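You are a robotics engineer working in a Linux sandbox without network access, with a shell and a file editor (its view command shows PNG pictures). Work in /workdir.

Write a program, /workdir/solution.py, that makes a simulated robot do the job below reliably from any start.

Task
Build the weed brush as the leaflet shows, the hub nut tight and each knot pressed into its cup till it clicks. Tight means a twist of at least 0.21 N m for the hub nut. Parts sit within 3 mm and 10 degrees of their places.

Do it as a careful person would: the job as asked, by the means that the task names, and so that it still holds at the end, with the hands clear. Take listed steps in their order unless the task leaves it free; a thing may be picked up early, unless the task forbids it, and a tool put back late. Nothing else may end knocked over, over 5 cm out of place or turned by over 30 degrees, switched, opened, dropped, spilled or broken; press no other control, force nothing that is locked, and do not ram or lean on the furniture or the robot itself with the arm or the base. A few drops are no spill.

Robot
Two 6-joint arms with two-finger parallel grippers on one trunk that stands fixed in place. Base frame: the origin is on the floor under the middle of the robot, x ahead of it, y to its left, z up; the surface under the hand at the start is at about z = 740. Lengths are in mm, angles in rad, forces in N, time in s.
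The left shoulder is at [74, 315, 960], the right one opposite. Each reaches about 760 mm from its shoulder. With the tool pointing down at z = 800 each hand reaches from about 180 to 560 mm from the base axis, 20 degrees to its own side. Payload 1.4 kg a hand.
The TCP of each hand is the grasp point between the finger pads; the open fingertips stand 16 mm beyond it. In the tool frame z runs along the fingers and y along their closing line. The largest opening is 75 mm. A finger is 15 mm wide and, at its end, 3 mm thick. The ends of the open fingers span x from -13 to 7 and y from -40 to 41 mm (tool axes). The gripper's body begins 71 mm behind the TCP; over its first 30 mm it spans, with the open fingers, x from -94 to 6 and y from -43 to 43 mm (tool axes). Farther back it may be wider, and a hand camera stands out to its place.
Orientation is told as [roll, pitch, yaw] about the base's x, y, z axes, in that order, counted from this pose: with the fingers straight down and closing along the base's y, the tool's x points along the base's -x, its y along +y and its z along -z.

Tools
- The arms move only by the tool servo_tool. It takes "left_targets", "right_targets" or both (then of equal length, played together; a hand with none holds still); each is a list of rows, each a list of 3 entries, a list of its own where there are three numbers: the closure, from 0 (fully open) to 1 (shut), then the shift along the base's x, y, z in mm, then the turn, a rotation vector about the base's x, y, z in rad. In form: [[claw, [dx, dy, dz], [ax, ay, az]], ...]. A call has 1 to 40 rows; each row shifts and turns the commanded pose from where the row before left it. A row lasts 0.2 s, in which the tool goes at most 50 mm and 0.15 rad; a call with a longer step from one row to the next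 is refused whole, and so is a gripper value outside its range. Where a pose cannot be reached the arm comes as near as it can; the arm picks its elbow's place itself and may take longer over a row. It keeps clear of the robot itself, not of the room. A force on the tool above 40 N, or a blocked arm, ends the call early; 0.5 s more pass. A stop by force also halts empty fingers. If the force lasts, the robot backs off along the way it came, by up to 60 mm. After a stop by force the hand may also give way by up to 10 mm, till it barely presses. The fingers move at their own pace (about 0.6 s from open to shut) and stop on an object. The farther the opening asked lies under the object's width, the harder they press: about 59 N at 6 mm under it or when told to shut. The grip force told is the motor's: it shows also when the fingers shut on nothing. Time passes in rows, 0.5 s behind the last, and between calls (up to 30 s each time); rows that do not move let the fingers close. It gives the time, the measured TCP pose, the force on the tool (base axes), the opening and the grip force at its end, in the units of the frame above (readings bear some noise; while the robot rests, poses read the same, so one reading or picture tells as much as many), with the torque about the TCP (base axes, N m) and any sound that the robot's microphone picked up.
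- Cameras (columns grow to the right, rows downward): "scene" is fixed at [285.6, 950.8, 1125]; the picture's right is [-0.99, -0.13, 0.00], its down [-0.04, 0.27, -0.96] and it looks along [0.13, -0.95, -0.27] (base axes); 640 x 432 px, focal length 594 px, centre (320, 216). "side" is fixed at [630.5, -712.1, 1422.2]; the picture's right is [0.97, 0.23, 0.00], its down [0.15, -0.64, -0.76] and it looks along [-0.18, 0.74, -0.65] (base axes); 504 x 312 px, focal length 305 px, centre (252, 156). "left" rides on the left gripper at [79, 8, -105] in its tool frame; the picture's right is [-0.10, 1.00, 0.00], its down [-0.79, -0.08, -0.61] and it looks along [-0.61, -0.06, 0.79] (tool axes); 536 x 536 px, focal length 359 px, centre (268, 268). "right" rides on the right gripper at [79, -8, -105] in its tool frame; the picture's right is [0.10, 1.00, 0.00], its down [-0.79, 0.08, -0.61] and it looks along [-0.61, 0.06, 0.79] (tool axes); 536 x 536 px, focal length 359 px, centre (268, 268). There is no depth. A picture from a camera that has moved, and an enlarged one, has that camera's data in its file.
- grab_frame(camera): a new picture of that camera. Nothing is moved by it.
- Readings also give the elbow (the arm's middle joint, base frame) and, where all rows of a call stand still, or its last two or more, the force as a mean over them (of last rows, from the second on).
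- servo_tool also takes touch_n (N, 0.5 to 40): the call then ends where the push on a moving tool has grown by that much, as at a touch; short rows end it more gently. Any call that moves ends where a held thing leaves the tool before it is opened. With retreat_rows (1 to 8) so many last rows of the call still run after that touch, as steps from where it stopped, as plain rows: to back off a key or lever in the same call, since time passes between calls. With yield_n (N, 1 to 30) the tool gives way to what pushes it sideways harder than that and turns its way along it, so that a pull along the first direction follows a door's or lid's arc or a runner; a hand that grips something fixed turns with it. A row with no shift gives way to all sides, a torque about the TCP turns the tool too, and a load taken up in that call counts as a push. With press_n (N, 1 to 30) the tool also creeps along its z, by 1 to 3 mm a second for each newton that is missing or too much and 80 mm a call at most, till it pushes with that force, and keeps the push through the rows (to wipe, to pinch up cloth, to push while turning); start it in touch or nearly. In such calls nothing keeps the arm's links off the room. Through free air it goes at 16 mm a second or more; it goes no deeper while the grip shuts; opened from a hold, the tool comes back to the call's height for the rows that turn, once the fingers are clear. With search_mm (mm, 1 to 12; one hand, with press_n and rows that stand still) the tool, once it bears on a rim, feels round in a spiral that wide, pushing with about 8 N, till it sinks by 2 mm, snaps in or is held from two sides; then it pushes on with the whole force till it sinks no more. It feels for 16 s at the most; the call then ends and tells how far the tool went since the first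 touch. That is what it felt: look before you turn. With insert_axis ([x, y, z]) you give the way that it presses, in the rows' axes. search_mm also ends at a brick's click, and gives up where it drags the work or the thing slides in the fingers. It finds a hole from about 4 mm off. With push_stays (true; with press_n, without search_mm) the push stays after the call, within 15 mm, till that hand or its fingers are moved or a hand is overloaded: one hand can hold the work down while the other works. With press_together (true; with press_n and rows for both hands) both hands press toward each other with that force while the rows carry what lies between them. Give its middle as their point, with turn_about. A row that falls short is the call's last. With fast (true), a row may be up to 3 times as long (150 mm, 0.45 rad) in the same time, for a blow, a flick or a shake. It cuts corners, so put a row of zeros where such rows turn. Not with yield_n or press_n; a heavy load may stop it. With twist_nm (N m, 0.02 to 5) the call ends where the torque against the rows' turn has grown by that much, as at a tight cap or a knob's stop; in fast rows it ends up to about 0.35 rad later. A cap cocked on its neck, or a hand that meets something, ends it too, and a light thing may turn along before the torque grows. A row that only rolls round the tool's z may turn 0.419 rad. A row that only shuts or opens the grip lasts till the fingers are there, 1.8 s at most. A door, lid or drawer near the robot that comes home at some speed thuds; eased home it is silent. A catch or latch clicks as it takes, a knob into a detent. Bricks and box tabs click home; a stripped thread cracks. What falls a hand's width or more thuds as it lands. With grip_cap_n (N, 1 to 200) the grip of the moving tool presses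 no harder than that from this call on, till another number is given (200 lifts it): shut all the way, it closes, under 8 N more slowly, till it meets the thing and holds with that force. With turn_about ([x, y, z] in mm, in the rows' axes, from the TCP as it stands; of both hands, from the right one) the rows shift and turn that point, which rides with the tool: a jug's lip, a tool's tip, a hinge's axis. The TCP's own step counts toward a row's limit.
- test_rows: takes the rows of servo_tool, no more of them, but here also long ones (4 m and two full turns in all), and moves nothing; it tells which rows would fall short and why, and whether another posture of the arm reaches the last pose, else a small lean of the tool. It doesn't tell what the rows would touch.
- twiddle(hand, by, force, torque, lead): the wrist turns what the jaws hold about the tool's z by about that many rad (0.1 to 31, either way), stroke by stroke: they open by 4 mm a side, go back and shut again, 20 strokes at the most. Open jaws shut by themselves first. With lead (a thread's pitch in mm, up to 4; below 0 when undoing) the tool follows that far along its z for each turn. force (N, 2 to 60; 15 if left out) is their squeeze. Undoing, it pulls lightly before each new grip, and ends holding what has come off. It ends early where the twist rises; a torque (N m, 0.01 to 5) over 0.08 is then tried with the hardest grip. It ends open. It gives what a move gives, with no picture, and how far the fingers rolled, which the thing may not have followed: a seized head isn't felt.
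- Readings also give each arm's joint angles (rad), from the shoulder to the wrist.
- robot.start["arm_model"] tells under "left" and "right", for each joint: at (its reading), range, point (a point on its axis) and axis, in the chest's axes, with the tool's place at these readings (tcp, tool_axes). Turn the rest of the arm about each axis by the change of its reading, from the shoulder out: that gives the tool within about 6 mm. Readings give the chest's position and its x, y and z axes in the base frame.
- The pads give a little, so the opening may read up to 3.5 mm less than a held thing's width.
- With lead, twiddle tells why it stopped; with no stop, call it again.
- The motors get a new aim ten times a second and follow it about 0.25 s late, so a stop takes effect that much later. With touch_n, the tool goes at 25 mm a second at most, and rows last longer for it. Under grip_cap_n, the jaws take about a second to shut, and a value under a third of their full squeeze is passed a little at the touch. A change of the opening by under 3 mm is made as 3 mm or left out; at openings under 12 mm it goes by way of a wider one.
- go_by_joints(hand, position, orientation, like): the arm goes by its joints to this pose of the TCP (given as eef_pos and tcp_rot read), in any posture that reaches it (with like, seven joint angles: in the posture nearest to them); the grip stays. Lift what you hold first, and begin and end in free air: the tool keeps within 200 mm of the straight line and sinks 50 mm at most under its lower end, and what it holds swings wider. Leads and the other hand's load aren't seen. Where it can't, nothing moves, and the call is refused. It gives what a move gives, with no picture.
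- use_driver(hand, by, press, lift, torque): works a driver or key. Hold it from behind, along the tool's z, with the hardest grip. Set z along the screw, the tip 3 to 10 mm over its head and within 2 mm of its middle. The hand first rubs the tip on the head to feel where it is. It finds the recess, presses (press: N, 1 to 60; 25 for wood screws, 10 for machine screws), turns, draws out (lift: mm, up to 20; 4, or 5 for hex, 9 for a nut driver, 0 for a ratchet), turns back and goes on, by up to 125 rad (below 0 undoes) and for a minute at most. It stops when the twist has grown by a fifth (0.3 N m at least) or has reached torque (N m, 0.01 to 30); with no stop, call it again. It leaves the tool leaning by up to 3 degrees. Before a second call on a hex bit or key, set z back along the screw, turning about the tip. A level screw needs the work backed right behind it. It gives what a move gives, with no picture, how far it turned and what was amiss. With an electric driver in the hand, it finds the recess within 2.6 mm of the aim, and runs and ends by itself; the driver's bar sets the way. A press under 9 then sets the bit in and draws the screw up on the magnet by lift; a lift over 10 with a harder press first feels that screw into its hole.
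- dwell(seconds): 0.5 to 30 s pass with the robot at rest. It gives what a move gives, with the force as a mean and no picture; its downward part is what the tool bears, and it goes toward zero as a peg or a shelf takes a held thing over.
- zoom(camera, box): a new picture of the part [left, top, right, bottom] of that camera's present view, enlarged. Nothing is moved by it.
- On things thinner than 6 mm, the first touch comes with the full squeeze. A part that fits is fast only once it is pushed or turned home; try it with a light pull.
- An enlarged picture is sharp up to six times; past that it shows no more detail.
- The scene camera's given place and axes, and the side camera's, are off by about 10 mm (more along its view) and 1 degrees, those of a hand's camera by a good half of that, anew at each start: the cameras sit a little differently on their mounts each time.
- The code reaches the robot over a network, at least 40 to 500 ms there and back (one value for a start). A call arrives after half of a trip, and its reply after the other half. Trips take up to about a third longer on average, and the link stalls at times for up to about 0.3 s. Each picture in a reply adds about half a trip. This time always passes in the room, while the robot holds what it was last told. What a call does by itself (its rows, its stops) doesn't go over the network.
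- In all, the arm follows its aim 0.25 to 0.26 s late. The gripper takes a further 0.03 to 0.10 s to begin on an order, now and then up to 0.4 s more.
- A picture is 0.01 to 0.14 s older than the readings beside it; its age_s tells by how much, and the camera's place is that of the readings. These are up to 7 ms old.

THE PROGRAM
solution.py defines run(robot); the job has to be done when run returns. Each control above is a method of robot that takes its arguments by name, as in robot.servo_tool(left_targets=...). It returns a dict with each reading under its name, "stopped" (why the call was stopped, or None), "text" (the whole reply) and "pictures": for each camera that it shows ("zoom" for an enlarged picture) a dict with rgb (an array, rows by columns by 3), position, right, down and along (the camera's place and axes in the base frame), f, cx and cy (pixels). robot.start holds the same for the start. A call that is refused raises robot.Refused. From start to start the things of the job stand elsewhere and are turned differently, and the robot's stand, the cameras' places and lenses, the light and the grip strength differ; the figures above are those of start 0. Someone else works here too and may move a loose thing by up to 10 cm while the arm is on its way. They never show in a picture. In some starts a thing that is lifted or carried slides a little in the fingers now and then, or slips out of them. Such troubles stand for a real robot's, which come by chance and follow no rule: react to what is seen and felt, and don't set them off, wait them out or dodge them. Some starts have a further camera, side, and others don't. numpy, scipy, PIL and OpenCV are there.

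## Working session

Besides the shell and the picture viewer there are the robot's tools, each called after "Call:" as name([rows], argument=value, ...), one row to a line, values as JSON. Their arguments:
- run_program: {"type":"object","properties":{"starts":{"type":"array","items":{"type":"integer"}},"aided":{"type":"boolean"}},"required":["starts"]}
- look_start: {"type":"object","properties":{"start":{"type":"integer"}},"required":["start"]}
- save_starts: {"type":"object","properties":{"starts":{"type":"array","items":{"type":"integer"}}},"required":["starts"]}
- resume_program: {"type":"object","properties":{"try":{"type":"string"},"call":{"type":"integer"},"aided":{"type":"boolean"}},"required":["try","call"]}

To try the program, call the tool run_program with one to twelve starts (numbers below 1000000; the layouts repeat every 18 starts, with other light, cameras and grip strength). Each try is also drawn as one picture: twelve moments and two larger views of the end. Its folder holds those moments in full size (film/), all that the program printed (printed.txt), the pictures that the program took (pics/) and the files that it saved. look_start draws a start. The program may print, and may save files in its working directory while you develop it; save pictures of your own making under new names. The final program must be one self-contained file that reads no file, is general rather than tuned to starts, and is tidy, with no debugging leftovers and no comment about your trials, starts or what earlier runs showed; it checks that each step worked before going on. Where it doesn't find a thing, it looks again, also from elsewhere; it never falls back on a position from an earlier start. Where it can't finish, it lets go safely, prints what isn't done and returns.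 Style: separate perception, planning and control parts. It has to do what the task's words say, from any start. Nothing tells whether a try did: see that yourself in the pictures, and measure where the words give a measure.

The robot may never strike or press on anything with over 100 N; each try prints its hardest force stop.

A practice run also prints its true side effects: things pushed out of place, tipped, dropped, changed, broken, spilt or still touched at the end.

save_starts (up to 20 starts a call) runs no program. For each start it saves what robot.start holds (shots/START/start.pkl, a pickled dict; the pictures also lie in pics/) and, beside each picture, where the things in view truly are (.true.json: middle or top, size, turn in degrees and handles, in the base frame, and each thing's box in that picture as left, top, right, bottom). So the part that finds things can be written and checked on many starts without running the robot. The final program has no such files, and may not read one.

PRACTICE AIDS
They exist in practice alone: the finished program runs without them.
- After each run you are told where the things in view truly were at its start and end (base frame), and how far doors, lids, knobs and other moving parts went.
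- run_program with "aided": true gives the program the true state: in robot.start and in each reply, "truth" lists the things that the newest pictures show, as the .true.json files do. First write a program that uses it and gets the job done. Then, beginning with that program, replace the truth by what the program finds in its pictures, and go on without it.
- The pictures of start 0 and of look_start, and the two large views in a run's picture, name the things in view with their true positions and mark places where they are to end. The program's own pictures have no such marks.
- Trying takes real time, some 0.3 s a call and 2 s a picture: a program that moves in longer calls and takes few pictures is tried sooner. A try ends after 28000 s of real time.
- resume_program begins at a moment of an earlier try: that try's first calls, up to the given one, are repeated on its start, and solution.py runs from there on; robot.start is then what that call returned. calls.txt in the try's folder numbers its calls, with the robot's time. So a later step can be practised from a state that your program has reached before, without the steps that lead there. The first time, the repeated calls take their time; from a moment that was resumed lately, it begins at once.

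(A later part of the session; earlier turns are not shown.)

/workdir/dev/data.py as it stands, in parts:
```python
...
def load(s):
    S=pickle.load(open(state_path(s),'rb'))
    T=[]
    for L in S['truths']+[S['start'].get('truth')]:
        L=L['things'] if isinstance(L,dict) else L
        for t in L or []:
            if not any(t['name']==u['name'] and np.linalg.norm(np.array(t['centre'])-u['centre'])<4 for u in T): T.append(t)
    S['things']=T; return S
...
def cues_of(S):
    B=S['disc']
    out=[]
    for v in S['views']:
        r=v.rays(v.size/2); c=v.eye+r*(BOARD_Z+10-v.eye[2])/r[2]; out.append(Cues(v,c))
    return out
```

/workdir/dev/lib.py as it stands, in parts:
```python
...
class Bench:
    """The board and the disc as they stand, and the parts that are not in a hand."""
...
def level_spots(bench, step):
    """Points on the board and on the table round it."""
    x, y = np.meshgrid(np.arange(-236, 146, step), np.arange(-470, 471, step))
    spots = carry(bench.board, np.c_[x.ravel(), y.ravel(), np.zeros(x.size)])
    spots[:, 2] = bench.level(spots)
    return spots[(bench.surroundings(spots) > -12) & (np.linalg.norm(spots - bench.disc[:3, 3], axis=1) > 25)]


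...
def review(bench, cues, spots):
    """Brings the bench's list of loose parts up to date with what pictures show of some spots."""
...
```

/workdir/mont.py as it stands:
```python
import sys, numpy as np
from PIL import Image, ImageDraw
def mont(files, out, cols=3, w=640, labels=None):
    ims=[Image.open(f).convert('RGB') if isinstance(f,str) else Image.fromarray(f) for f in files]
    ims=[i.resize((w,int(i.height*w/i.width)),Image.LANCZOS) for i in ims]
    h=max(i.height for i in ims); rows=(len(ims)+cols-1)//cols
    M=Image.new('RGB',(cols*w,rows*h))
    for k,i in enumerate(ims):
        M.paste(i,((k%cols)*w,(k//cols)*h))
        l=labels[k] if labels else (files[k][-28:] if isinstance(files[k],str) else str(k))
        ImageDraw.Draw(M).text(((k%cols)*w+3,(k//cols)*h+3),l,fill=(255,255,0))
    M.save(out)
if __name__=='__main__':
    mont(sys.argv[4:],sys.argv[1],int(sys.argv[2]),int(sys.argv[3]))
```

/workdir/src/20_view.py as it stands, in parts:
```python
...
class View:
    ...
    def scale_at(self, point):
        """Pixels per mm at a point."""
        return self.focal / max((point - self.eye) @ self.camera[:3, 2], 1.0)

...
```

```bash
cd /workdir && cat src/30_parts.py
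```

```text
# ---- the parts: what a picture shows, and how well a part's pose explains it ----------

EDGE, STREAK, GRAIN, STEEL, BRASS = range(5)
FULL_CUE = (0.45, 0.6, 1.0, 0.5, 1.0)


class Cues:
    """What each pixel of a view tells: sharp edges, the bristles' grain and streaks, and the metals' colours."""

    def __init__(self, view, near):
        self.view, self.scale = view, view.scale_at(near)
        self.visible = (view.own_hand(1.5) == 0).astype(np.float32)
        self.logs = logs = view.logs(max(0.22 * self.scale, 0.55))
        red, green, blue = np.moveaxis(logs, -1, 0)
        light = logs.mean(-1)
        relief = self.shaped(light, cv2.MORPH_CLOSE, 3.2) - self.shaped(light, cv2.MORPH_OPEN, 3.2)
        noise = min(np.percentile(relief[self.visible > 0], 30), 0.03)
        relief = self.shaped(self.shaped(relief, cv2.MORPH_CLOSE, 1.5), cv2.MORPH_OPEN, 3.5)
        grain = np.clip((relief - 2 * noise) / (0.09 + 2 * noise), 0, 1)
        glare = self.shaped(self.shaped(np.clip((view.rgb.min(-1) - 236.0) / 12, 0, 1).astype(np.float32),
                                        cv2.MORPH_CLOSE, 1.5), cv2.MORPH_OPEN, 6.0)
        grain = np.maximum(grain, 0.9 * glare)
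        tones = np.stack([light, 2 * (blue - red), 2 * (green - (red + blue) / 2)], -1)
        dx, dy = (cv2.Sobel(tones, -1, *order) * (self.scale / 8) for order in ((1, 0), (0, 1)))
        power, cosine, sine = dx ** 2 + dy ** 2 + 1e-9, dx ** 2 - dy ** 2, 2 * dx * dy
        sharp = self.shaped(np.sqrt(power.sum(-1)), cv2.MORPH_TOPHAT, 3.0)
        edge = sharp / (sharp + 0.08 + 3 * noise) * (1 - self.shaped(grain, cv2.MORPH_ERODE, 3.0)) / power.sum(-1)
        streak = grain / (power[..., 0] + 0.001 * (1.01 - glare))
        steel = np.tanh((blue - red - cv2.GaussianBlur(blue - red, (0, 0), 9 * self.scale)) / 0.2)
        brass = np.clip((green - blue - 0.6 * (red - green) - 0.3) / 0.3, -1, 1)
        self.layers = np.stack([cosine.sum(-1) * edge, sine.sum(-1) * edge, cosine[..., 0] * streak,
                                sine[..., 0] * streak, grain, steel, brass], -1)
        self.blurred = {}

    def shaped(self, image, operation, size):
        """A morphological operation with a disc so many mm wide."""
        disc = cv2.getStructuringElement(cv2.MORPH_ELLIPSE, (int(size * self.scale) | 1,) * 2)
        return cv2.morphologyEx(image, operation, disc)

    def at(self, pixels, blur):
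        """The layers at pixels, blurred by so many mm, and whether the pixels show the scene."""
        if blur not in self.blurred:
            layers = cv2.GaussianBlur(self.layers, (0, 0), blur * self.scale)
            self.blurred[blur] = (layers[..., :4].copy(), layers[..., 4:].copy())
        return *(sample(image, pixels) for image in self.blurred[blur]), self.shows(pixels)

    def shows(self, pixels):
        return sample(self.visible, pixels) * self.view.inside(pixels)

    def colours_at(self, points):
        pixels = self.view.project(points)
        return sample(self.logs, pixels)[self.shows(pixels) > 0.5] if len(points) else points

    def behind(self, bodies):
        """These cues without what some bodies, each given by its corners, cover."""
        rest = copy.copy(self)
        rest.visible = self.visible * (self.view.cover(bodies) == 0)
        return rest

    def of(self, part, parts):
        """These cues without what stands between the camera and a part."""
        away = np.linalg.norm(part.middle - self.view.eye)
        return self.behind([other.surface(61) for other in parts if other is not part
                            and np.linalg.norm(other.at(0.8 * other.length) - self.view.eye) < away - 25])


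class Probes:
    """Points on and round a part where a picture must show a certain cue.

    They are given in axes that turn with the viewer: across the part, toward the viewer and along the part.
    """

    def __init__(self, widest, contrast=1.0):
        self.widest, self.contrast = widest, contrast
        self.rows = []

    def add(self, cue, weight, level, points, tangents, normals, other=None, flat=False):
        """A group of probes that share a weight; they count where the cue passes a level."""
        points = np.reshape(points, (-1, 3))
        for row in zip(points, *(np.broadcast_to(part, points.shape) for part in
                                 (tangents, normals, normals if other is None else other))):
            self.rows.append(np.r_[np.concatenate(row), cue, weight / len(points), level, flat])
        table = np.array(self.rows, np.float32)
        self.points, self.tangents, self.normals, self.other = np.split(table[:, :12], 4, axis=1)
        self.cue, self.weight, self.level, self.flat = table[:, 12:].T
        self.ideal = np.where(self.weight > 0, np.array(FULL_CUE)[self.cue.astype(int)], self.level - 0.2)
        self.group = np.r_[getattr(self, "group", []), [len(set(getattr(self, "group", [])))] * len(points)]

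    def rim(self, weight, height, radius, cap, count=14):
        outward, tangents = ring(np.arange(count) * 360 / count + 5)
        self.add(EDGE, weight, 0.05, radius * outward + height * UP, tangents, outward, cap * UP if cap else None)

    def flanks(self, cue, weight, level, heights, radii):
        points = [[sign * radius, 0, height] for sign in (1, -1) for height, radius in np.broadcast(heights, radii)]
        self.add(cue, weight, level, points, UP, np.zeros(3))

    def face(self, cue, weight, level, height, radii, cap):
        points = np.concatenate([radius * ring(np.arange(0, 360, 45) + 7 * radius)[0] for radius in radii])
        self.add(cue, weight, level, points + height * UP, [1, 0, 0], cap * UP, flat=True)

    def seen(self, cosine):
        """Each probe's weight for viewers at angles to the part's axis, given by their cosines."""
        sine = np.sqrt(np.maximum(1 - cosine ** 2, 1e-6))
        toward = np.stack([0 * sine, sine, cosine], -1)
        facing = np.maximum(toward @ self.normals.T, toward @ self.other.T)
        length = np.sqrt(np.maximum(1 - (toward @ self.tangents.T) ** 2, 0))
        share = np.where(self.flat > 0, np.maximum(facing, 0), length * np.clip(1 + 8 * facing, 0, 1))
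        height, radius = self.widest
        travel = (height - self.points[:, 2]) * (sine / np.maximum(cosine, 0.01))[:, None]
        behind = np.hypot(self.points[:, 0], self.points[:, 1] + travel) - radius
        return self.weight * share * np.where(self.points[:, 2] < height - 2, np.clip(1 + behind / 2, 0, 1), 1)


def ring(degrees):
    """Outward and tangential directions round the z axis."""
    cosine, sine = np.cos(np.multiply(degrees, DEG)), np.sin(np.multiply(degrees, DEG))
    return np.c_[cosine, sine, 0 * sine], np.c_[-sine, cosine, 0 * sine]


def knot_probes():
    probes = Probes((61, 13))
    outline = ([24, 61], [7, 13])
    grid = np.array(list(itertools.product(np.linspace(26.5, 57.5, 7), np.linspace(25, 155, 6))))
    outward = ring(grid[:, 1])[0]
    points = (np.interp(grid[:, :1], *outline) - 0.5) * outward + grid[:, :1] * UP
    for cue, weight, level in ((STREAK, 4.0, 0.25), (GRAIN, 4.0, 0.6)):
        probes.add(cue, weight, level, points, unit(UP + 0.16 * outward), unit(outward - 0.16 * UP), flat=True)
    probes.face(GRAIN, 6.0, 0.6, 59.5, (4, 8, 11.5), 1)
    around = np.linspace(30, 58, 5)
    probes.flanks(GRAIN, -1.5, 0.2, around, np.interp(around, *outline) + 3)
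    outward, tangents = ring(np.arange(0, 360, 22.5) + 11)
    probes.add(GRAIN, -3.0, 0.25, 16 * outward + 62.5 * UP, tangents, -np.sign(outward[:, 1:2]) * UP)
    heights = np.linspace(2, 22, 6)
    probes.flanks(EDGE, 2.5, 0.15, heights, 7)
    probes.flanks(STEEL, 1.5, 0.1, heights, 5.8)
    probes.flanks(STEEL, -1.5, -0.1, heights, 8.2)
    probes.rim(2.5, 0.2, 6.8, -1)
    probes.rim(1.5, 24, 7, 0)
    grid = np.array(list(itertools.product(np.linspace(1.5, 22, 5), (70, 110))))
    outward, tangents = ring(grid[:, 1])
    for cue, weight, level in ((GRAIN, -1.5, 0.1), (STEEL, 0.8, 0.15)):
        probes.add(cue, weight, level, 7 * outward + grid[:, :1] * UP, tangents, outward, flat=True)
    return probes


def hub_probes():
    probes = Probes((15, 22), 1.9)
    probes.rim(6.0, 15, 21.8, 1, 28)
    probes.rim(3.0, 0, 22, -1, 20)
    probes.flanks(EDGE, 1.0, 0.05, (4, 8, 12), 22)
    outward, tangents = ring(np.arange(0, 360, 15) + 4)
    probes.add(EDGE, 4.0, 0.05, 9.6 * outward + 15 * UP, tangents, UP)
    probes.face(GRAIN, -2.0, 0.15, 15, (14, 18.5), 1)
    probes.face(BRASS, -0.5, -0.8, 15, (16,), 1)
    return probes


def nut_probes():
    probes = Probes((21, 15), 1.7)
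    probes.rim(5.0, 21, 14.8, 1, 24)
    probes.rim(2.0, 0, 15, -1, 20)
    probes.rim(1.0, 9, 15, 0, 16)
    probes.flanks(EDGE, 1.5, 0.05, (11, 15, 19), 15)
    outward, tangents = ring(np.arange(0, 360, 30))
    for height, cap in ((21, 1), (0, -1)):
        probes.add(EDGE, 3.0, 0.05, 4 * outward + height * UP, tangents, cap * UP)
        probes.face(BRASS, 1.0, 0.0, height, (8, 12), cap)
    grid = np.array(list(itertools.product((12, 18), (40, 70, 110, 140))))
    outward, tangents = ring(grid[:, 1])
    probes.add(BRASS, 1.5, 0.0, 15 * outward + grid[:, :1] * UP, tangents, outward, flat=True)
    return probes


PROBES = {"knot": knot_probes(), "hub": hub_probes(), "nut": nut_probes()}


def evidence(shape, feet, axes, cues, blur, buried=0.0):
    """For poses of a part: the sum of what speaks for each in some pictures, and the most that could have.

    The part is hidden from its foot up to the height buried.
    """
    probes = PROBES[shape]
    total, most = np.zeros(len(feet)), np.zeros(len(feet))
    middles = feet + axes * OUTLINES[shape][-1, 0] / 2
    exposed = probes.points[:, 2] >= np.broadcast_to(buried, len(feet))[:, None]
    for cue in cues:
        view = cue.view
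        rows = np.flatnonzero(view.inside(view.project(middles), -20 * cue.scale))
        if not len(rows):
            continue
        toward, axis = unit(view.eye - middles[rows]), axes[rows]
        sideways = unit(np.cross(toward, axis))
        frame = (np.stack([sideways, np.cross(axis, sideways), axis], 1) @ view.camera[:3, :3]).astype(np.float32)
        points = probes.points @ frame + ((feet[rows] - view.eye) @ view.camera[:3, :3]).astype(np.float32)[:, None]
        tangents = probes.tangents @ frame
        flat = points[..., :2] / np.maximum(points[..., 2:], 1)
        x, y = np.moveaxis(tangents[..., :2] - flat * tangents[..., 2:], -1, 0)
        oriented, plain, shown = cue.at(flat * view.focal + view.centre.astype(np.float32), blur)
        square = x ** 2 + y ** 2 + 1e-9
        cosine, sine = (y ** 2 - x ** 2) / square, -2 * x * y / square
        values = np.select([probes.cue == EDGE, probes.cue == STREAK, probes.cue == GRAIN, probes.cue == STEEL],
                           [(oriented[..., 0] * cosine + oriented[..., 1] * sine) * (1 + blur),
                            oriented[..., 2] * cosine + oriented[..., 3] * sine, plain[..., 0], plain[..., 1]],
                           plain[..., 2])
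        weights = probes.seen((toward * axis).sum(1)) * shown * exposed[rows]
        total[rows] += (weights * (values - probes.level)).sum(1)
        most[rows] += probes.contrast * weights @ (probes.ideal - probes.level)
        if DEBUG is not None:
            DEBUG.append((weights, values))
    return total, most


DEBUG = None


def in_socket(bench, feet, axes):
    """Whether knots stand in a rack's hole or a cup."""
    apart = np.linalg.norm(feet[:, None, :2] - bench.marks[:, :2], axis=2).min(1)
    return (apart < 5) & (axes[:, 2] > 0.95)


def settled(bench, shape, feet, axes):
    """The poses of plain rest near given ones: standing on an end, or lying on what carries both halves."""
    length = OUTLINES[shape][-1, 0]
    middles = feet + axes * length / 2
    stations = np.linspace(-length / 2, length / 2, 10)
    flat = unit(axes * [1, 1, 0])
    lowest = bench.level(middles + stations[:, None, None] * flat).T + np.interp(stations + length / 2, *OUTLINES[shape].T)
    first, second = np.array(list(itertools.product(range(5), range(5, 10)))).T
    slopes = (lowest[:, second] - lowest[:, first]) / (stations[second] - stations[first])
    heights = lowest[:, first] - slopes * stations[first]
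    slope = np.clip(np.take_along_axis(slopes, heights.argmax(1)[:, None], 1), -0.6, 0.6)
    standing = abs(axes[:, 2:]) > 0.7
    axes = np.where(standing, np.sign(axes[:, 2:]) * UP, unit(flat + slope * UP))
    ground = bench.level(middles)
    if shape == "knot":
        ground = np.where(in_socket(bench, middles, axes) & (ground > BOARD_Z + 11), BOARD_Z, ground)
    middles[:, 2] = np.where(standing[:, 0], ground + length / 2, heights.max(1))
    return middles - axes * length / 2, axes


def restless(bench, shape, feet, axes):
    """A penalty for poses in which a part would float or lie inside the bench."""
    heights = np.linspace(0, OUTLINES[shape][-1, 0], 6)[:, None, None]
    down = axes * axes[:, 2:] - UP
    down /= np.maximum(np.linalg.norm(down, axis=1, keepdims=True), 0.2)
    gap = bench.support(feet + heights * axes + np.interp(heights, *OUTLINES[shape].T) * down).min(0)
    if shape == "knot":
        perched = (axes[:, 2] > 0.7) & (feet[:, 2] > BOARD_Z + 6)
        gap = np.where(in_socket(bench, feet, axes), np.minimum(feet[:, 2] - BOARD_Z, 0), gap + 3 * perched)
    return np.minimum(0.05 * np.minimum(gap + 0.5, 0) ** 2, 3) + 0.8 * (1 - np.exp(-(np.maximum(gap - 0.5, 0) / 4) ** 2))


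def climb(score, part, spread, rest=None, rounds=7, count=90):
    """A part's pose of the highest score near its present one, by sampling ever closer.

    spread is the first width in (mm, rad); rest turns any poses into those that are allowed.
    """
    random = np.random.default_rng(0)
    basis = np.array(across(part.axis))
    mean, root = np.zeros(5), np.diag([spread[0]] * 3 + [spread[1]] * 2)

    def poses(x):
        axes = unit(part.axis + x[:, 3:] @ basis)
        feet = part.middle - axes * part.length / 2 + x[:, :3]
        return rest(feet, axes) if rest else (feet, axes)

    for _ in range(rounds):
        steps = random.standard_normal((count // 2, 5)) @ root.T
        trials = mean + np.r_[steps, -steps]
        best = trials[np.argsort(-score(*poses(trials)))[:count // 7]]
        root = np.linalg.cholesky(0.75 * (best - mean).T @ (best - mean) / len(best) + 0.15 * root @ root.T)
        mean = best.mean(0)
    feet, axes = poses(mean[None])
    return replace(part, foot=feet[0], axis=axes[0])


def showing(cues, point, border=-15):
    return [cue for cue in cues if cue.view.inside(cue.view.project(point), border * cue.scale)]


def resting_evidence(bench, shape, feet, axes, cues, blur):
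    buried = (RACK_THICKNESS + 1) * in_socket(bench, feet, axes) if shape == "knot" else 0.0
    return evidence(shape, feet, axes, cues, blur, buried)


def resting_score(bench, shape, cues, blur):
    def score(feet, axes):
        total, most = resting_evidence(bench, shape, feet, axes, cues, blur)
        return total / np.sqrt(0.1 * most + 0.5) - restless(bench, shape, feet, axes)
    return score


def quality(bench, part, cues):
    """How clearly pictures show a resting part at its pose, from 0 to about 1."""
    total, most = resting_evidence(bench, part.shape, part.foot[None], part.axis[None], cues, 0.5)
    return total[0] / (most[0] + 0.5)


def refined(bench, part, cues, freely=False):
    """A part's pose, fitted to pictures from a first guess: one of plain rest, or freely any."""
    cues = showing(cues, part.middle, -35)
    rest = None if freely else functools.partial(settled, bench, part.shape)
    for blur, spread in ((1.5, (2.0, 0.1)), (0.5, (0.8, 0.04))):
        part = climb(resting_score(bench, part.shape, cues, blur), part, spread, rest, 7 if freely else 4)
    return part


def level_spots(bench, step):
    """Points on the board and on the table round it."""
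    x, y = np.meshgrid(np.arange(-236, 146, step), np.arange(-470, 471, step))
    spots = carry(bench.board, np.c_[x.ravel(), y.ravel(), np.zeros(x.size)])
    spots[:, 2] = bench.level(spots)
    return spots[(bench.surroundings(spots) > -12) & (np.linalg.norm(spots - bench.disc[:3, 3], axis=1) > 25)]


def pooled(points, cues, layer, blur):
    """A plain layer's mean at points, over the views that show them."""
    total, count = np.zeros(len(points)), np.zeros(len(points))
    for cue in cues:
        _, plain, shown = cue.at(cue.view.project(points), blur)
        total += plain[:, layer] * shown
        count += shown
    return total / (count + 0.05)


def trial_poses(bench, shape, cues, spots):
    """Poses of plain rest at spots that are worth a closer look."""
    if shape != "knot":
        if shape == "nut":
            spots = spots[pooled(spots + 18 * UP, cues, 2, 2.0) > -0.5]
        return spots, np.tile(UP, (len(spots), 1))
    holes = bench.marks[len(CUPS):] - RACK_THICKNESS * UP
    holes = holes[cdist(holes[:, :2], spots[:, :2]).min(1) < 5]
    standing = np.r_[holes, spots[pooled(spots + 56 * UP, cues, 0, 3.0) > 0.6]]
    heads = spots[::2][(pooled(spots[::2] + 10 * UP, cues, 0, 3.0) > 0.6) & (bench.others(spots[::2] + 10 * UP) > 0)]
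    headings = ring(np.arange(0, 360, 15))[0]
    feet = np.r_[standing, (heads[:, None] - 45 * headings).reshape(-1, 3)]
    return feet, np.r_[np.tile(UP, (len(standing), 1)), np.tile(headings, (len(heads), 1))]


def overlap(first, second):
    """How deep two parts' axes lie in each other."""
    return -min(a.distance(b.at(np.linspace(3, b.length - 3, 12))).min() for a, b in ((first, second), (second, first)))


def find_parts(bench, shape, cues, spots, most, least=0.3):
    """Up to so many parts of a shape that pictures show at spots, and that the bench doesn't list; the clearest first."""
    feet, axes = trial_poses(bench, shape, cues, spots)
    if not len(feet):
        return []
    score = resting_score(bench, shape, cues, 1.5)
    chunks = [settled(bench, shape, feet[rows], axes[rows]) for rows in np.array_split(range(len(feet)), len(feet) // 3000 + 1)]
    feet, axes = map(np.concatenate, zip(*chunks))
    scores = np.concatenate([score(*chunk) for chunk in chunks])
    middles = feet + axes * OUTLINES[shape][-1, 0] / 2
    scores[bench.others(middles) < 0] = 0
    found = []
    while scores.max() > 0.3 and len(found) < 3 * most + 6:
        best = scores.argmax()
        part = refined(bench, Part(shape, feet[best], axes[best]), cues)
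        found.append((quality(bench, part, cues), part))
        scores[(np.linalg.norm(middles - middles[best], axis=1) < 14) & (axes @ axes[best] > 0.8)] = 0
        if found[-1][0] > 0.55:
            scores[part.distance(middles) < 3] = 0
    kept = []
    for clearness, part in sorted(found, key=lambda entry: -entry[0]):
        if clearness > least and all(overlap(part, other) < 0 for other in kept + bench.parts):
            kept.append(part)
    return kept[:most]


# Redness and lightness of the bristles against the wood, as logarithms.
TONES = {"white": (-0.2, -0.02), "brown": (0.3, -0.73), "black": (-0.33, -1.15)}


def note_colour(bench, knot, cues):
    """Adds what pictures show of a knot's colour to what was seen of it before."""
    bristles = knot.at(np.linspace(52 if knot.axis[2] > 0.7 else 38, 58, 5))[:, None] + 4 * ring(np.arange(0, 360, 60))[0]
    wood = knot.middle + np.concatenate([radius * ring(np.arange(0, 360, 10))[0] for radius in (28, 40, 55, 75)])
    wood[:, 2] = bench.level(wood)
    wood = wood[(wood[:, 2] >= BOARD_Z) & (np.linalg.norm(wood - bench.disc[:3, 3], axis=1) > DISC_RADIUS + 8)]
    for cue in cues:
        own, reference = cue.colours_at(bristles.reshape(-1, 3)), cue.colours_at(wood)
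        if len(own) > 25 and len(reference) > 15:
            red, green, blue = np.median(own, 0) - np.median(reference, 0)
            knot.tones += ((red - blue, (red + green + blue) / 3),)
    if knot.tones:
        tone = np.median(knot.tones, 0)
        knot.colour = min(TONES, key=lambda colour: np.linalg.norm((tone - TONES[colour]) / (0.14, 0.2)))


def hexagon_corner(hub, cues):
    """The direction of a corner of the hub's six-sided hole."""
    plane = np.array(across(hub.axis))
    angles = np.arange(0, 60, 0.5)
    outward, tangents = (directions[:, :2] @ plane for directions in ring(np.add.outer(angles, np.arange(30, 360, 60)).ravel()))
    sides = hub.at(hub.length) + outward * np.linspace(7, 10.5, 15)[:, None, None] + tangents * np.linspace(-3.2, 3.2, 7)[:, None, None, None]
    total = np.zeros(len(angles))
    for cue in cues:
        light = cue.logs.mean(-1)
        inside, outside = (cue.view.project(sides + step * outward) for step in (-0.3, 0.3))
        change = (sample(light, outside) - sample(light, inside)) * cue.shows(outside)
        total += np.sqrt(abs(change.mean(0)).max(0)).reshape(len(angles), 6).sum(1)
    return ring([angles[ndimage.gaussian_filter1d(total, 4, mode="wrap").argmax()]])[0][0, :2] @ plane


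def best_fit(bench, part, cues):
    """A resting part's pose from a guess, and how clearly it shows there; plain rest goes before any other pose."""
    fit = refined(bench, part, cues)
    clearness = quality(bench, fit, cues)
    if clearness < 0.55:
        free = max((refined(bench, guess, cues, freely=True) for guess in (part, fit)), key=lambda pose: quality(bench, pose, cues))
        if quality(bench, free, cues) > 1.2 * clearness + 0.06:
            return free, quality(bench, free, cues)
    return fit, clearness


def take_in(bench, part, fit, cues):
    """Notes a part's new pose, and its colour or its hexagon."""
    part.take_pose(fit)
    if part.shape == "knot":
        note_colour(bench, part, cues)
    if part.shape == "hub":
        part.corner = hexagon_corner(part, showing(cues, part.middle))


def review(bench, cues, spots):
    """Brings the bench's list of loose parts up to date with what pictures show of some spots."""
    for part in [part for part in bench.parts if not part.fitted and cdist([part.middle[:2]], spots[:, :2]).min() < 10]:
        clear = [cue.of(part, bench.parts) for cue in showing(cues, part.middle, 5)]
        if resting_evidence(bench, part.shape, part.foot[None], part.axis[None], clear, 0.5)[1][0] > 2.2:
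            fit, clearness = best_fit(bench, part, clear)
            if clearness > 0.33:
                take_in(bench, part, fit, clear)
            else:
                bench.parts.remove(part)
    for shape, count in COUNTS.items():
        missing = count - sum(part.shape == shape for part in bench.parts)
        if missing > 0 or shape == "knot":
            for part in find_parts(bench, shape, cues, spots, max(missing, 2), 0.28 if missing > 2 else 0.36):
                take_in(bench, part, best_fit(bench, part, cues)[0], [cue.of(part, bench.parts) for cue in cues])
                bench.parts.append(part)


# ---- what a hand holds, and where it is to go -----------------------------------------

def seen_in_hand(guess, pivot, cue, sway):
    """A held part's pose from a picture, and how clearly it shows there.

    What the picture leaves open stays as in the guess, from which the part may stray by about sway (mm, rad).
    """
    def score(blur):
        def at(feet, axes):
            shift = np.linalg.norm(feet + pivot * axes - guess.at(pivot), axis=1) / sway[0]
            tilt = np.linalg.norm(axes - guess.axis, axis=1) / sway[1]
            return evidence(guess.shape, feet, axes, [cue], blur)[0] - 0.12 * (np.log1p(shift ** 2) + np.log1p(tilt ** 2))
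        return at

    fits = []
    for stages in ([(1.5, (2.0, 0.04))], [(3.0, (6.0, 0.2)), (1.5, (2.0, 0.06))]):
        fit = guess
        for blur, spread in stages + [(0.5, (0.8, 0.02)), (0.3, (0.4, 0.01))]:
            fit = climb(score(blur), fit, spread)
        total, most = evidence(fit.shape, fit.foot[None], fit.axis[None], [cue], 0.5)
        fits.append((fit, total[0] / (most[0] + 0.5)))
        if fits[-1][1] > 0.55:
            break
    return max(fits, key=lambda entry: entry[1])


def disc_error(view, bench, hiding, reach=4.5):
    """The motion that takes the disc from where the bench lists it to where a close picture shows it, or None."""
    hidden = view.own_hand(2) | view.cover([part.surface(61) for part in bench.parts + hiding])
    places = bench.marks
    found, pixels = sight_marks(view, places, hidden, reach, range(len(CUPS)))
    if not len(found):
        return None
    return view.camera @ inverse(fit_camera(view, places[found], pixels, sway=(0.2 * DEG, (2.0, 2.0, 0.6))))
```

```bash
cd /workdir && sed -n 150,375p src/20_view.py; cat solution.py; cat dev/data.py; tail -3 runs/019_start18/calls.txt; ls runs/019_start18 runs/019_start18/pics | head -30
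```

```text
    for reach in (4, 3, 2, 2):
        pixels, normals = normals_at(view, points, directions, nudged(told, step, GRIP_POINT))
        ticks = np.linspace(-reach, reach, 8 * reach + 1)
        profile = sample(edges, pixels[:, None] + ticks[:, None] * normals[:, None])
        weights = (profile / profile.max(1, keepdims=True)) ** 6
        seen = pixels + normals * (weights @ ticks / weights.sum(1))[:, None]

        def misfit(x):
            apart = ((view.project(points, nudged(told, x, GRIP_POINT)) - seen) * normals).sum(1)
            return np.r_[apart * view.inside(seen), x[:3] / (0.6 * DEG)]

        step = least_squares(misfit, step, loss="soft_l1", f_scale=0.5, x_scale=[0.01] * 3 + [1] * 3).x
    return nudged(told, step, GRIP_POINT)


# ---- the disc ------------------------------------------------------------------------

# Bands (inner radius, outer radius, weight) of the filters for a cup's rim and a rack's hole.
CUP_BANDS = [(9.0, 12.0, 1.0), (4.8, 7.2, -0.6), (13.3, 15.3, -0.4)]
HOLE_BANDS = [(8.3, 11.5, 1.0), (4.0, 7.0, -1.0)]


def ring_response(image, visible, step, bands=CUP_BANDS):
    """A ring filter over the visible pixels of a level picture, and how much of the ring is visible."""
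    radius = np.linalg.norm(level_grid(np.zeros(3), 16, step), axis=-1)
    response, share = 0, 1
    for low, high, weight in bands:
        mask = ((radius > low) & (radius < high)).astype(np.float32)
        count = cv2.filter2D(visible, -1, mask, borderType=cv2.BORDER_CONSTANT)
        response = response + weight * cv2.filter2D(image * visible, -1, mask) / np.maximum(count, 1)
        share = np.minimum(share, count / mask.sum())
    return response, share


def clean_hole(image, visible, step):
    """Level picture of how well an evenly dark spot of a hole's size stands in evenly light wood."""
    mean = [ring_response(image, visible, step, [(low, high, 1.0)])[0] for low, high, _ in HOLE_BANDS]
    square = ring_response(image ** 2, visible, step, [HOLE_BANDS[0]])[0]
    return mean[0] - mean[1] - 3 * np.sqrt(np.maximum(square - mean[0] ** 2, 0))


def is_orange(logs):
    return (logs[..., 0] - logs[..., 1] > 0.25) & (logs[..., 0] - logs[..., 2] > 0.4)


def fit_camera(view, points, pixels, sway=(5 * DEG, 50.0)):
    """The camera pose that brings points onto pixels, held near the present one by (rad, mm)."""
    pivot = view.tool[:3, 3]
    noise = 0.25 * np.array([view.scale_at(point) for point in points])[:, None]

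    def misfit(x):
        apart = (view.project(points, nudged(view.camera, x, pivot)) - pixels) / noise
        apart = apart / (1 + (apart ** 2).sum(1, keepdims=True) / 4) ** 0.35
        return np.r_[apart.ravel(), x[:3] / sway[0], x[3:] / np.asarray(sway[1])]

    step = least_squares(misfit, np.zeros(6), x_scale=[0.005] * 3 + [1] * 3).x
    return nudged(view.camera, step, pivot)


def match_cup_pattern(spots):
    """Pairs spots (complex numbers) with the cups; gives (cups, spots), or None."""
    cups = CUPS[:, 0] + 1j * CUPS[:, 1]
    best, guess = 0, None
    for i, j in itertools.permutations(range(len(spots)), 2):
        if not 38 < abs(spots[j] - spots[i]) < 78:
            continue
        for a, b in ((0, 1), (6, 7), (7, 8)):
            factor = (spots[j] - spots[i]) / (cups[b] - cups[a])
            middle = spots[i] - factor * cups[a]
            placed = middle + abs(factor) * np.exp(1j * wrap(np.angle(factor), np.pi / 3)) * cups
            score = np.exp(-(abs(placed[:, None] - spots).min(1) / 9) ** 2).sum()
            if score > best:
                best, guess = score, placed
    if guess is None:
        return None
    for tolerance in (12, 10, 8, 4):
        apart = abs(guess[:, None] - spots)
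        paired = np.flatnonzero(apart.min(1) < tolerance)
        if len(paired) < 7:
            return None
        partners = apart.argmin(1)[paired]
        warp = cv2.findHomography(CUPS[paired, :2], np.c_[spots.real, spots.imag][partners], cv2.RANSAC, 4)[0]
        if warp is None:
            return None
        guess = cv2.perspectiveTransform(CUPS[None, :, :2], warp)[0] @ [1, 1j]
    return (paired, partners) if len(paired) >= 10 else None


def find_disc(view, middle, half=260):
    """The disc's pose (at the cups' rims) as it appears near a place, and a camera pose to go with it."""
    grid = level_grid([middle[0], middle[1], BOARD_Z + CUP_TOP], half, 1.0)
    pixels = view.project(grid)
    image = sample(view.logs(), pixels)
    visible = (view.inside(pixels) & (sample(view.own_hand(3), pixels) == 0)).astype(np.float32)
    response, share = ring_response(image[..., 1], visible, 1.0)
    orange = cv2.blur(is_orange(image).astype(np.float32), (25, 25))
    found = peaks(response * (share > 0.9) * (orange > 0.25), 25, 0.08)[:28]
    places = grid[tuple(found.T)]
    match = match_cup_pattern(places[:, 0] + 1j * places[:, 1]) if len(found) >= 10 else None
    if match is None:
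        return None
    cups, seen = CUPS[match[0]], places[match[1]]
    model, actual = cups[:, :2] @ [1, 1j], seen[:, :2] @ [1, 1j]
    heading = np.angle(np.vdot(model - model.mean(), actual - actual.mean()))
    disc = pose(about(2, heading), seen.mean(0) - about(2, heading) @ cups.mean(0))
    return disc, fit_camera(view, carry(disc, cups), view.project(seen))


def hole_maps(view, board, reach):
    """For each rack hole, how well one shows at each shift within reach of its expected place."""
    green, hidden = view.logs(0.5)[..., 1], view.own_hand(2)
    maps = []
    for hole in carry(board, HOLES):
        spots = view.project(level_grid(hole, reach + 16, 1.0))
        visible = (view.inside(spots) & (sample(hidden, spots) == 0)).astype(np.float32)
        seen = cv2.erode(visible, np.ones((23, 23))) * (unit(view.eye - hole)[2] > 0.3)
        maps.append((np.clip(clean_hole(sample(green, spots), visible, 1.0), 0, 0.5) * seen)[16:-16, 16:-16])
    return np.array(maps)


def face_board(views, disc):
    """The board's pose: the disc's, turned by the sixth of a turn that puts the racks in their places."""
    boards = [disc @ pose(about(2, sixth * np.pi / 3), np.zeros(3)) for sixth in range(6)]
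    return max(boards, key=lambda board: sum(hole_maps(view, board, 3).max((1, 2)).sum() for view in views))


def align_with_racks(view, board, reach=26):
    """Shifts a view's camera so that the racks' holes come roughly into their places."""
    total = cv2.GaussianBlur(cv2.dilate(hole_maps(view, board, reach).transpose(1, 2, 0), np.ones((3, 3))).sum(2), (0, 0), 1.5)
    row, column = np.unravel_index(total.argmax(), total.shape)
    if total.max() > 0.5:
        view.place(shifted(view.camera, [reach - column, reach - row, 0]))


def sight_marks(view, places, hidden, reach, marks):
    """Indices and pixels of the cups and holes that show within reach of their expected places."""
    step = 0.4
    green = view.logs(0.5)[..., 1]
    span = int(reach / step)
    indices, pixels = [], []
    for index in marks:
        centre = places[index]
        if unit(view.eye - centre)[2] < 0.3 or not view.inside(view.project(centre), -10):
            continue
        grid = level_grid(centre, 16 + span * step, step)
        spots = view.project(grid)
        visible = (view.inside(spots) & (sample(hidden, spots) == 0)).astype(np.float32)
        if visible.mean() < 0.4:
            continue
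        is_cup, image = index < len(CUPS), sample(green, spots)
        response, share = ring_response(image, visible, step, CUP_BANDS if is_cup else HOLE_BANDS)
        middle = len(grid) // 2
        window = np.s_[middle - span:middle + span + 1, middle - span:middle + span + 1]
        response = response[window]
        row, column = np.unravel_index(response.argmax(), response.shape)
        if not (0 < min(row, column) and max(row, column) < 2 * span):
            continue
        clear = response.max() if is_cup else clean_hole(image, visible, step)[window][row, column]
        if clear > 0.1 and share[window][row, column] > (0.7 if is_cup else 0.95):
            shift = np.array([parabola_peak(response[row], column), parabola_peak(response[:, column], row), span])
            indices.append(index)
            pixels.append(view.project(centre + (shift - span) * step))
    return np.array(indices, int), np.array(pixels).reshape(-1, 2)


@dataclass
class Sighting:
    """Marks seen in one view, with the weights that allow for the arm model's own scatter."""
    view: View
    marks: np.ndarray
    pixels: np.ndarray
    weights: np.ndarray


def sight_board(view, board, reach=3.0, marks=range(len(MARKS)), least=4):
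    """Sets a view's camera pose right by the board's marks; gives the Sighting, or None."""
    hidden, places = view.own_hand(2), carry(board, MARKS)
    for search in (reach, 2.5):
        found, pixels = sight_marks(view, places, hidden, search, marks)
        if len(found) < least:
            return None
        points = places[found]
        view.place(fit_camera(view, points, pixels, sway=(2 * DEG, 20.0)))
    scales = np.array([view.scale_at(point) for point in points])
    good = np.linalg.norm(view.project(points) - pixels, axis=1) < 0.5 + 0.6 * scales
    if good.sum() < max(least, 0.6 * len(found)):
        return None
    points, base = points[good], view.project(points[good])
    scatter = np.diag([0.15 * DEG] * 3 + [0.5] * 3)
    effects = np.array([(view.project(points, nudged(view.camera, step, view.tool[:3, 3])) - base).ravel()
                        for step in scatter])
    covariance = effects.T @ effects + np.diag(np.repeat(0.2 + 0.15 * scales[good], 2) ** 2)
    return Sighting(view, found[good], pixels[good], np.linalg.inv(np.linalg.cholesky(covariance)))


def calibrate(models, finger_mounts, sightings, board):
    """Fits both arms' models and the board's pose to all sightings; gives the board's pose."""
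    spread = np.r_[np.array([1.0, 1.5, 1.0, 3.0, 2.5, 2.5]) * DEG, np.array([0.01, 0.5, 0.5, 1.0, 0.7, 0.01]) * DEG,
                   [0.3 * DEG] * 3, [0.3] * 3, [2.0] * 3, [0.4 * DEG, 1.5 * DEG]]
    home = np.array([0, 20, 90, 70, 0, 0]) * DEG
    board_spread = np.array([100.0, 100.0, 10 * DEG])
    middle, heading = np.r_[board[:2, 3], BOARD_Z + CUP_TOP], np.arctan2(board[1, 0], board[0, 0])

    def adopt(x):
        for hand, values in zip(HANDS, x[3:].reshape(2, -1) * spread):
            model = models[hand]
            model.offset, model.sag = values[:6], values[6:12]
            model.mount = nudged(finger_mounts[hand], values[12:18], GRIP_POINT)
            model.stand = nudged(np.eye(4), np.r_[values[21:], np.zeros(4)], model.linkage.base)
            astray = model.stand @ model.linkage.forward(home + model.offset) - model.linkage.forward(home)
            model.shift = values[18:21] - astray[:3, 3]
        change = x[:3] * board_spread
        return pose(about(2, heading + change[2]), middle + [change[0], change[1], 0])

    def misfit(x):
        marks = carry(adopt(x), MARKS)
        parts = [x]
        for hand, model in models.items():
            own = [sighting for sighting in sightings if sighting.view.model.hand == hand]
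            cameras = model.true_tool(np.array([sighting.view.angles for sighting in own])) @ model.mount
            for sighting, camera in zip(own, cameras):
                apart = sighting.weights @ (sighting.view.project(marks[sighting.marks], camera) - sighting.pixels).ravel()
                parts.append(apart / (1 + apart @ apart / (4 * len(apart))) ** 0.3)
        return np.concatenate(parts)

    return adopt(least_squares(misfit, np.zeros(3 + 2 * len(spread)), max_nfev=25).x)
import sys; sys.path.insert(0,'/workdir/dev')
from devtools import *
def run(robot):
    R=begin(robot); job=Job(R); t=time.process_time(); TR=[]
    z=robot.zoom
    def zoom(**k):
        r=z(**k); TR.append(r.get('truth')); return r
    R.zoom=zoom
    job.rest_both(); job.calibrate(); print('first',job.board[:3,3],np.degrees(np.arctan2(job.board[1,0],job.board[0,0])),len(job.sightings))
    V=job.survey(); job.refine_calibration(V)
    print('board',job.board[:3,3],np.degrees(np.arctan2(job.board[1,0],job.board[0,0])),len(job.sightings),len(V),'cpu',time.process_time()-t)
    for n,m in job.models.items(): print(n,m.offset/DEG,m.sag/DEG,m.mount[:3,3])
    save_state(job,sightings=job.sightings,views=V,truths=TR)
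import sys; sys.path.insert(0,'/workdir/dev')
from devtools import *
import mont
def state_path(s): return glob.glob(f'/workdir/runs/0[12][90]_start{s}/state.pkl')[0]
def load(s):
    S=pickle.load(open(state_path(s),'rb'))
    T=[]
    for L in S['truths']+[S['start'].get('truth')]:
        L=L['things'] if isinstance(L,dict) else L
        for t in L or []:
            if not any(t['name']==u['name'] and np.linalg.norm(np.array(t['centre'])-u['centre'])<4 for u in T): T.append(t)
    S['things']=T; return S
def draw(im,v,p,col=(0,255,0)):
    H,R=OUTLINES[p.shape].T; e=unit(v.eye-p.middle); u=unit(np.cross(e,p.axis)); w=np.cross(p.axis,u); a=np.linspace(0,2*np.pi,24)
    def pl(P): cv2.polylines(im,[np.clip(v.project(P)*16,-1e6,1e6).astype(np.int32)],False,col,1,cv2.LINE_AA,4)
    for h,r in zip(H,R): pl(p.at(h)+r*(np.outer(np.cos(a),u)+np.outer(np.sin(a),w)))
    for sg in (1,-1): pl(p.at(H)+sg*np.outer(R,u))
def crop(v,c,half,size=160,parts=(),col=(0,255,0)):
    import copy; u=v.project(c); h=half*v.scale_at(c); k=size/2/h
    w=copy.copy(v); w.focal=v.focal*k; w.centre=(v.centre-u)*k+size/2
    im=cv2.warpAffine(v.rgb,np.array([[k,0,size/2-u[0]*k],[0,k,size/2-u[1]*k]]),(size,size))
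    for p in parts: draw(im,w,p,col)
    return im
def cues_of(S):
    B=S['disc']
    out=[]
    for v in S['views']:
        r=v.rays(v.size/2); c=v.eye+r*(BOARD_Z+10-v.eye[2])/r[2]; out.append(Cues(v,c))
    return out
75 135.3 s servo_tool
76 135.5 s zoom
77 139.0 s servo_tool
runs/019_start18:
calls.txt
film
film.png
out.txt
pics
printed.txt
solution.py
state.pkl

runs/019_start18/pics:
000_left.json
000_left.png
000_right.json
000_right.png
000_scene.json
000_scene.png
000_side.json
000_side.png
004_left.json
004_left.png
006_left.json
006_left.png
009_left.json
009_left.png
011_left.json
011_left.png
014_left.json
014_left.png
016_left.json
```

View /workdir/start0/pics/000_scene.png

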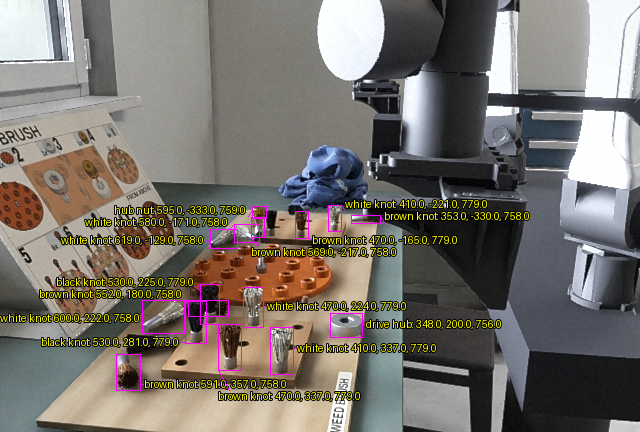

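```bash
cd /workdir && ls runs; for f in runs/01[5-8]*/solution.py; do echo "== $f"; cat $f; done | head -150
```

```text
002_start1
003_start6
004_start0
004_start1
004_start3
005_start0
006_start3
007_start0
007_start1
007_start10
007_start16
007_start2
007_start3
008_start3
009_start1
010_start3
011_start3
012_start3
013_start3
014_start3
015_start3
016_start3
017_start3
018_start3
019_start18
019_start19
019_start20
019_start21
019_start22
019_start23
019_start24
019_start25
019_start26
020_start27
020_start28
020_start29
020_start30
020_start31
020_start32
020_start33
020_start34
020_start35
== runs/015_start3/solution.py
import sys; sys.path.insert(0,'/workdir/dev')
from devtools import *
def run(robot):
    R=begin(robot); job,S=load_state(R,'/workdir/tmp/cal3.pkl')
    g=job.hands['right']; sp=job.disc[:3,3]; psi=g.model.heading_to(sp); g.set_opening(0)
    def arc(z0,z1,a,b,lean=25):
        T=np.array([padded(np.r_[sp[:2],z],psi+t*DEG,lean) for z,t in zip(np.linspace(z0,z1,30),np.linspace(a,b,30))])
        path=g.model.angles_for(T); return path+(g.angles-path[0])*np.linspace(1,0,30)[:,None]**3
    def rep(tag): print(tag,near_truth(R,sp+[0,0,15],'nut','right'),carry(g.tool,[0,0,10]),g.reading('moment'),g.reading('wrist_force'))
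    g.follow(arc(810,810,0,50),rest=2); rep('up')
    z=810
    for k in range(7):
        z-=3; g.line(padded(np.r_[sp[:2],z],psi+50*DEG,25),speed=.2,rest=3); rep('down %d'%z)
        if g.reading('wrist_force')[2]>3: break
    for k in range(8):
        z=carry(g.tool,[0,0,10])[2]
        g.follow(arc(z-(3 if k<2 else 0),z-(3 if k<2 else 0),50,-50),rest=3,twist_nm=0.3); rep('turned')
        if g.rig.reply['stopped']: print(g.rig.reply['text']); break
        g.grip(44); g.follow(arc(z,z,-50,50),rest=2); rep('back'); g.grip(0)
    scene_zoom(R,sp+[0,0,15],50)
== runs/016_start3/solution.py
import sys; sys.path.insert(0,'/workdir/dev')
from devtools import *
def run(robot):
    R=begin(robot); job,S=load_state(R,'/workdir/tmp/cal3.pkl')
    g=job.hands['right']; sp=job.disc[:3,3]; psi=g.model.heading_to(sp); g.set_opening(0)
    def arc(z0,z1,a,b,lean=25):
        T=np.array([padded(np.r_[sp[:2],z],psi+t*DEG,lean) for z,t in zip(np.linspace(z0,z1,30),np.linspace(a,b,30))])
        path=g.model.angles_for(T); return path+(g.angles-path[0])*np.linspace(1,0,30)[:,None]**3
    def rep(tag): print(tag,near_truth(R,sp+[0,0,15],'nut','right'),carry(g.tool,[0,0,10]),g.reading('moment'),g.reading('wrist_force'))
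    for k in range(18):
        z=793-0.347*k
        g.follow(arc(z,z,50,-50),rest=2,twist_nm=0.15); rep('turned')
        if g.rig.reply['stopped']: print(g.rig.reply['text']); break
        g.grip(44); g.follow(arc(z,z,-50,50),rest=2); g.grip(0)
    scene_zoom(R,sp+[0,0,15],50); scene_zoom(R,sp,150)
== runs/017_start3/solution.py
import sys; sys.path.insert(0,'/workdir/dev')
from devtools import *
def run(robot):
    R=begin(robot); job,S=load_state(R,'/workdir/tmp/cal3.pkl')
    g=job.hands['right']; sp=job.disc[:3,3]-[2,0,0]; psi=g.model.heading_to(sp); g.set_opening(0)
    def arc(z0,z1,a,b,lean=25):
        T=np.array([padded(np.r_[sp[:2],z],psi+t*DEG,lean) for z,t in zip(np.linspace(z0,z1,30),np.linspace(a,b,30))])
        path=g.model.angles_for(T); return path+(g.angles-path[0])*np.linspace(1,0,30)[:,None]**3
    def now(): x=g.tool[:3,1]; return (np.arctan2(x[1],x[0])-np.pi/2-psi)/DEG
    def rep(tag):
        L=R.grab_frame(camera='right')['truth']; L=L['things'] if isinstance(L,dict) else L
        print(tag,round(now(),1),[(t['name'],t['centre'],t['yaw']) for t in L if 'knot' not in t['name']],g.reading('moment'),g.reading('wrist_force'))
    z=790; rep('start')
    g.grip(44); g.follow(arc(z,z,now(),50),rest=2); g.grip(0); rep('gripped')
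    for k in range(12):
        a=now()
        r=g.rig.servo({'right':[[1,STILL,[0,0,-1.5*DEG]]]*4+[[1,STILL,STILL]]*3},turn_about=list(map(float,g.tool[:3,2]*10))); rep('turned')
        if abs(g.reading('moment')[2])>0.45: break
    scene_zoom(R,sp,150)
== runs/018_start3/solution.py
import sys; sys.path.insert(0,'/workdir/dev')
from devtools import *
def run(robot):
    R=begin(robot); s=int(os.getcwd().split('start')[-1]); job,S=load_state(R,f'/workdir/tmp/cal{s}.pkl'); H=job.hands; rng=np.random.default_rng(0)
    cmd={}; log=[]
    for n,h in H.items():
        for k in range(5):
            r=R.servo_tool(**{n+'_targets':[[0,[3*(-1)**k,3*(-1)**k,4*(-1)**k],STILL]]*6},touch_n=0.5); job.rig.reply=r
            if r['stopped']: break
        print(r['text'][-300:]); cmd[n]=told_tool(r,n)
    def move(goals,speed,mode,tag):
        rows={}; paths={}
        for n,h in H.items():
            L=h.model.linkage; a=L.solve(cmd[n]); b=L.solve(goals[n])
            path=np.linspace(a,b,25) if mode=='swing' else L.solve(poses_between(cmd[n],goals[n],25))
            rows[n]=h.rows(path,speed); paths[n]=path; cmd[n]=goals[n]
        r=job.rig.servo(rows); e={n:(paths[n],H[n].angles,np.array(H[n].reading('joint angles'))) for n in H}
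        job.rig.wait(1.0); log.append((tag,speed,e,{n:H[n].angles for n in H},r['text']))
    for k in range(10):
        r=rng.uniform(330,560); az=rng.uniform(-20,15)*DEG; lean=max(0,(r-430)*.27)+rng.uniform(0,10); roll=rng.uniform(-80,80)*DEG
        G={n:pose(leaning(SIDE[n]*az,lean*DEG,SIDE[n]*roll),h.model.linkage.base*[1,1,0]+[r*np.cos(az),SIDE[n]*r*np.sin(az),930]) for n,h in H.items()}
        if min(H[n].model.linkage.slack(H[n].model.linkage.solve(G[n])) for n in H)<3*DEG: continue
        move(G,1,'swing','swing')
        for d,sp in (([0,0,-35],.5),([0,0,-20],.15),([0,0,-5],.15),([3,0,0],.15),([0,3,0],.15),([0,0,-4],.15),([-2,-2,0],.15)):
            move({n:shifted(cmd[n],d) for n in H},sp,'line',str(d))
    pickle.dump(log,open('log.pkl','wb'))
```

```bash
cd /workdir && cat > tmp/mem.py <<'E'
import sys; sys.path.insert(0,'/workdir/dev')
from data import *
import resource
S=load(18); print([ (v.rgb.shape, round(v.scale_at(S['disc'][:3,3]),2)) for v in S['views']][:18])
print(resource.getrusage(0).ru_maxrss/1024)
t=time.process_time(); C=cues_of(S); print([round(c.scale,2) for c in C]); print(resource.getrusage(0).ru_maxrss/1024,time.process_time()-t)
b=Bench(S['disc']); review(b,C,level_spots(b,3.0)); print(resource.getrusage(0).ru_maxrss/1024,time.process_time()-t)
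for p in b.parts: print(p.name,p.middle,p.axis)
E
OMP_NUM_THREADS=1 ./py tmp/mem.py; free -m; cat py
```

```text
[((536, 536, 3), np.float64(1.89)), ((536, 536, 3), np.float64(1.66)), ((536, 536, 3), np.float64(1.72)), ((536, 536, 3), np.float64(1.85)), ((536, 536, 3), np.float64(1.86)), ((536, 536, 3), np.float64(2.33)), ((536, 536, 3), np.float64(3.23)), ((536, 536, 3), np.float64(2.47)), ((536, 536, 3), np.float64(2.53)), ((536, 536, 3), np.float64(1.72)), ((536, 536, 3), np.float64(1.56)), ((536, 536, 3), np.float64(1.71)), ((536, 536, 3), np.float64(1.8)), ((536, 536, 3), np.float64(1.77)), ((536, 536, 3), np.float64(2.06)), ((536, 536, 3), np.float64(2.68)), ((536, 536, 3), np.float64(2.3)), ((536, 536, 3), np.float64(2.46))]
129.203125
[np.float64(2.12), np.float64(2.13), np.float64(2.1), np.float64(2.03), np.float64(2.06), np.float64(2.06), np.float64(1.95), np.float64(2.0), np.float64(1.99), np.float64(2.13), np.float64(2.11), np.float64(2.1), np.float64(2.03), np.float64(2.09), np.float64(2.04), np.float64(2.03), np.float64(2.01), np.float64(1.96)]
559.30078125 1.607690719
1758.70703125 16.356752675000003
hub [348.86 199.92 756.5 ] [0. 0. 1.]
nut [ 595.75 -331.76  759.5 ] [0. 0. 1.]
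brown knot [590.93 357.9  758.75] [-0.52  0.85  0.09]
white knot [600.71 222.22 758.75] [-0.4  -0.91  0.09]
brown knot [552.55 180.64 758.75] [-0.92  0.37  0.09]
brown knot [ 351.1  -327.48  758.24] [-1.   -0.07  0.07]
brown knot [ 570.05 -216.36  758.75] [ 0.27 -0.96  0.09]
white knot [ 410.38 -219.56  779.5 ] [0. 0. 1.]
white knot [410.56 336.39 779.5 ] [0. 0. 1.]
white knot [ 619.47 -128.3   758.75] [-0.44 -0.89  0.09]
brown knot [ 470.92 -163.92  779.5 ] [0. 0. 1.]
white knot [471.1  224.34 779.5 ] [0. 0. 1.]
brown knot [470.77 336.77 779.5 ] [0. 0. 1.]
black knot [ 532.01 -163.44  779.5 ] [0. 0. 1.]
black knot [ 413.53 -125.7   758.75] [ 0.98 -0.17  0.09]
black knot [531.14 225.26 779.5 ] [0. 0. 1.]
black knot [588.68 290.8  758.75] [0.85 0.51 0.09]
black knot [530.89 281.06 779.5 ] [0. 0. 1.]
black knot [ 509.21 -380.09  757.38] [0.51 0.85 0.13]
white knot [ 581.36 -170.87  758.75] [ 0.73 -0.68  0.09]
               total        used        free      shared  buff/cache   available
Mem:            3984         383        3340          13         483        3601
Swap:              0           0           0
#!/bin/bash
cd /workdir; PYTHONPATH=/workdir/dev:/workdir:$PYTHONPATH exec python3 "$@"
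```

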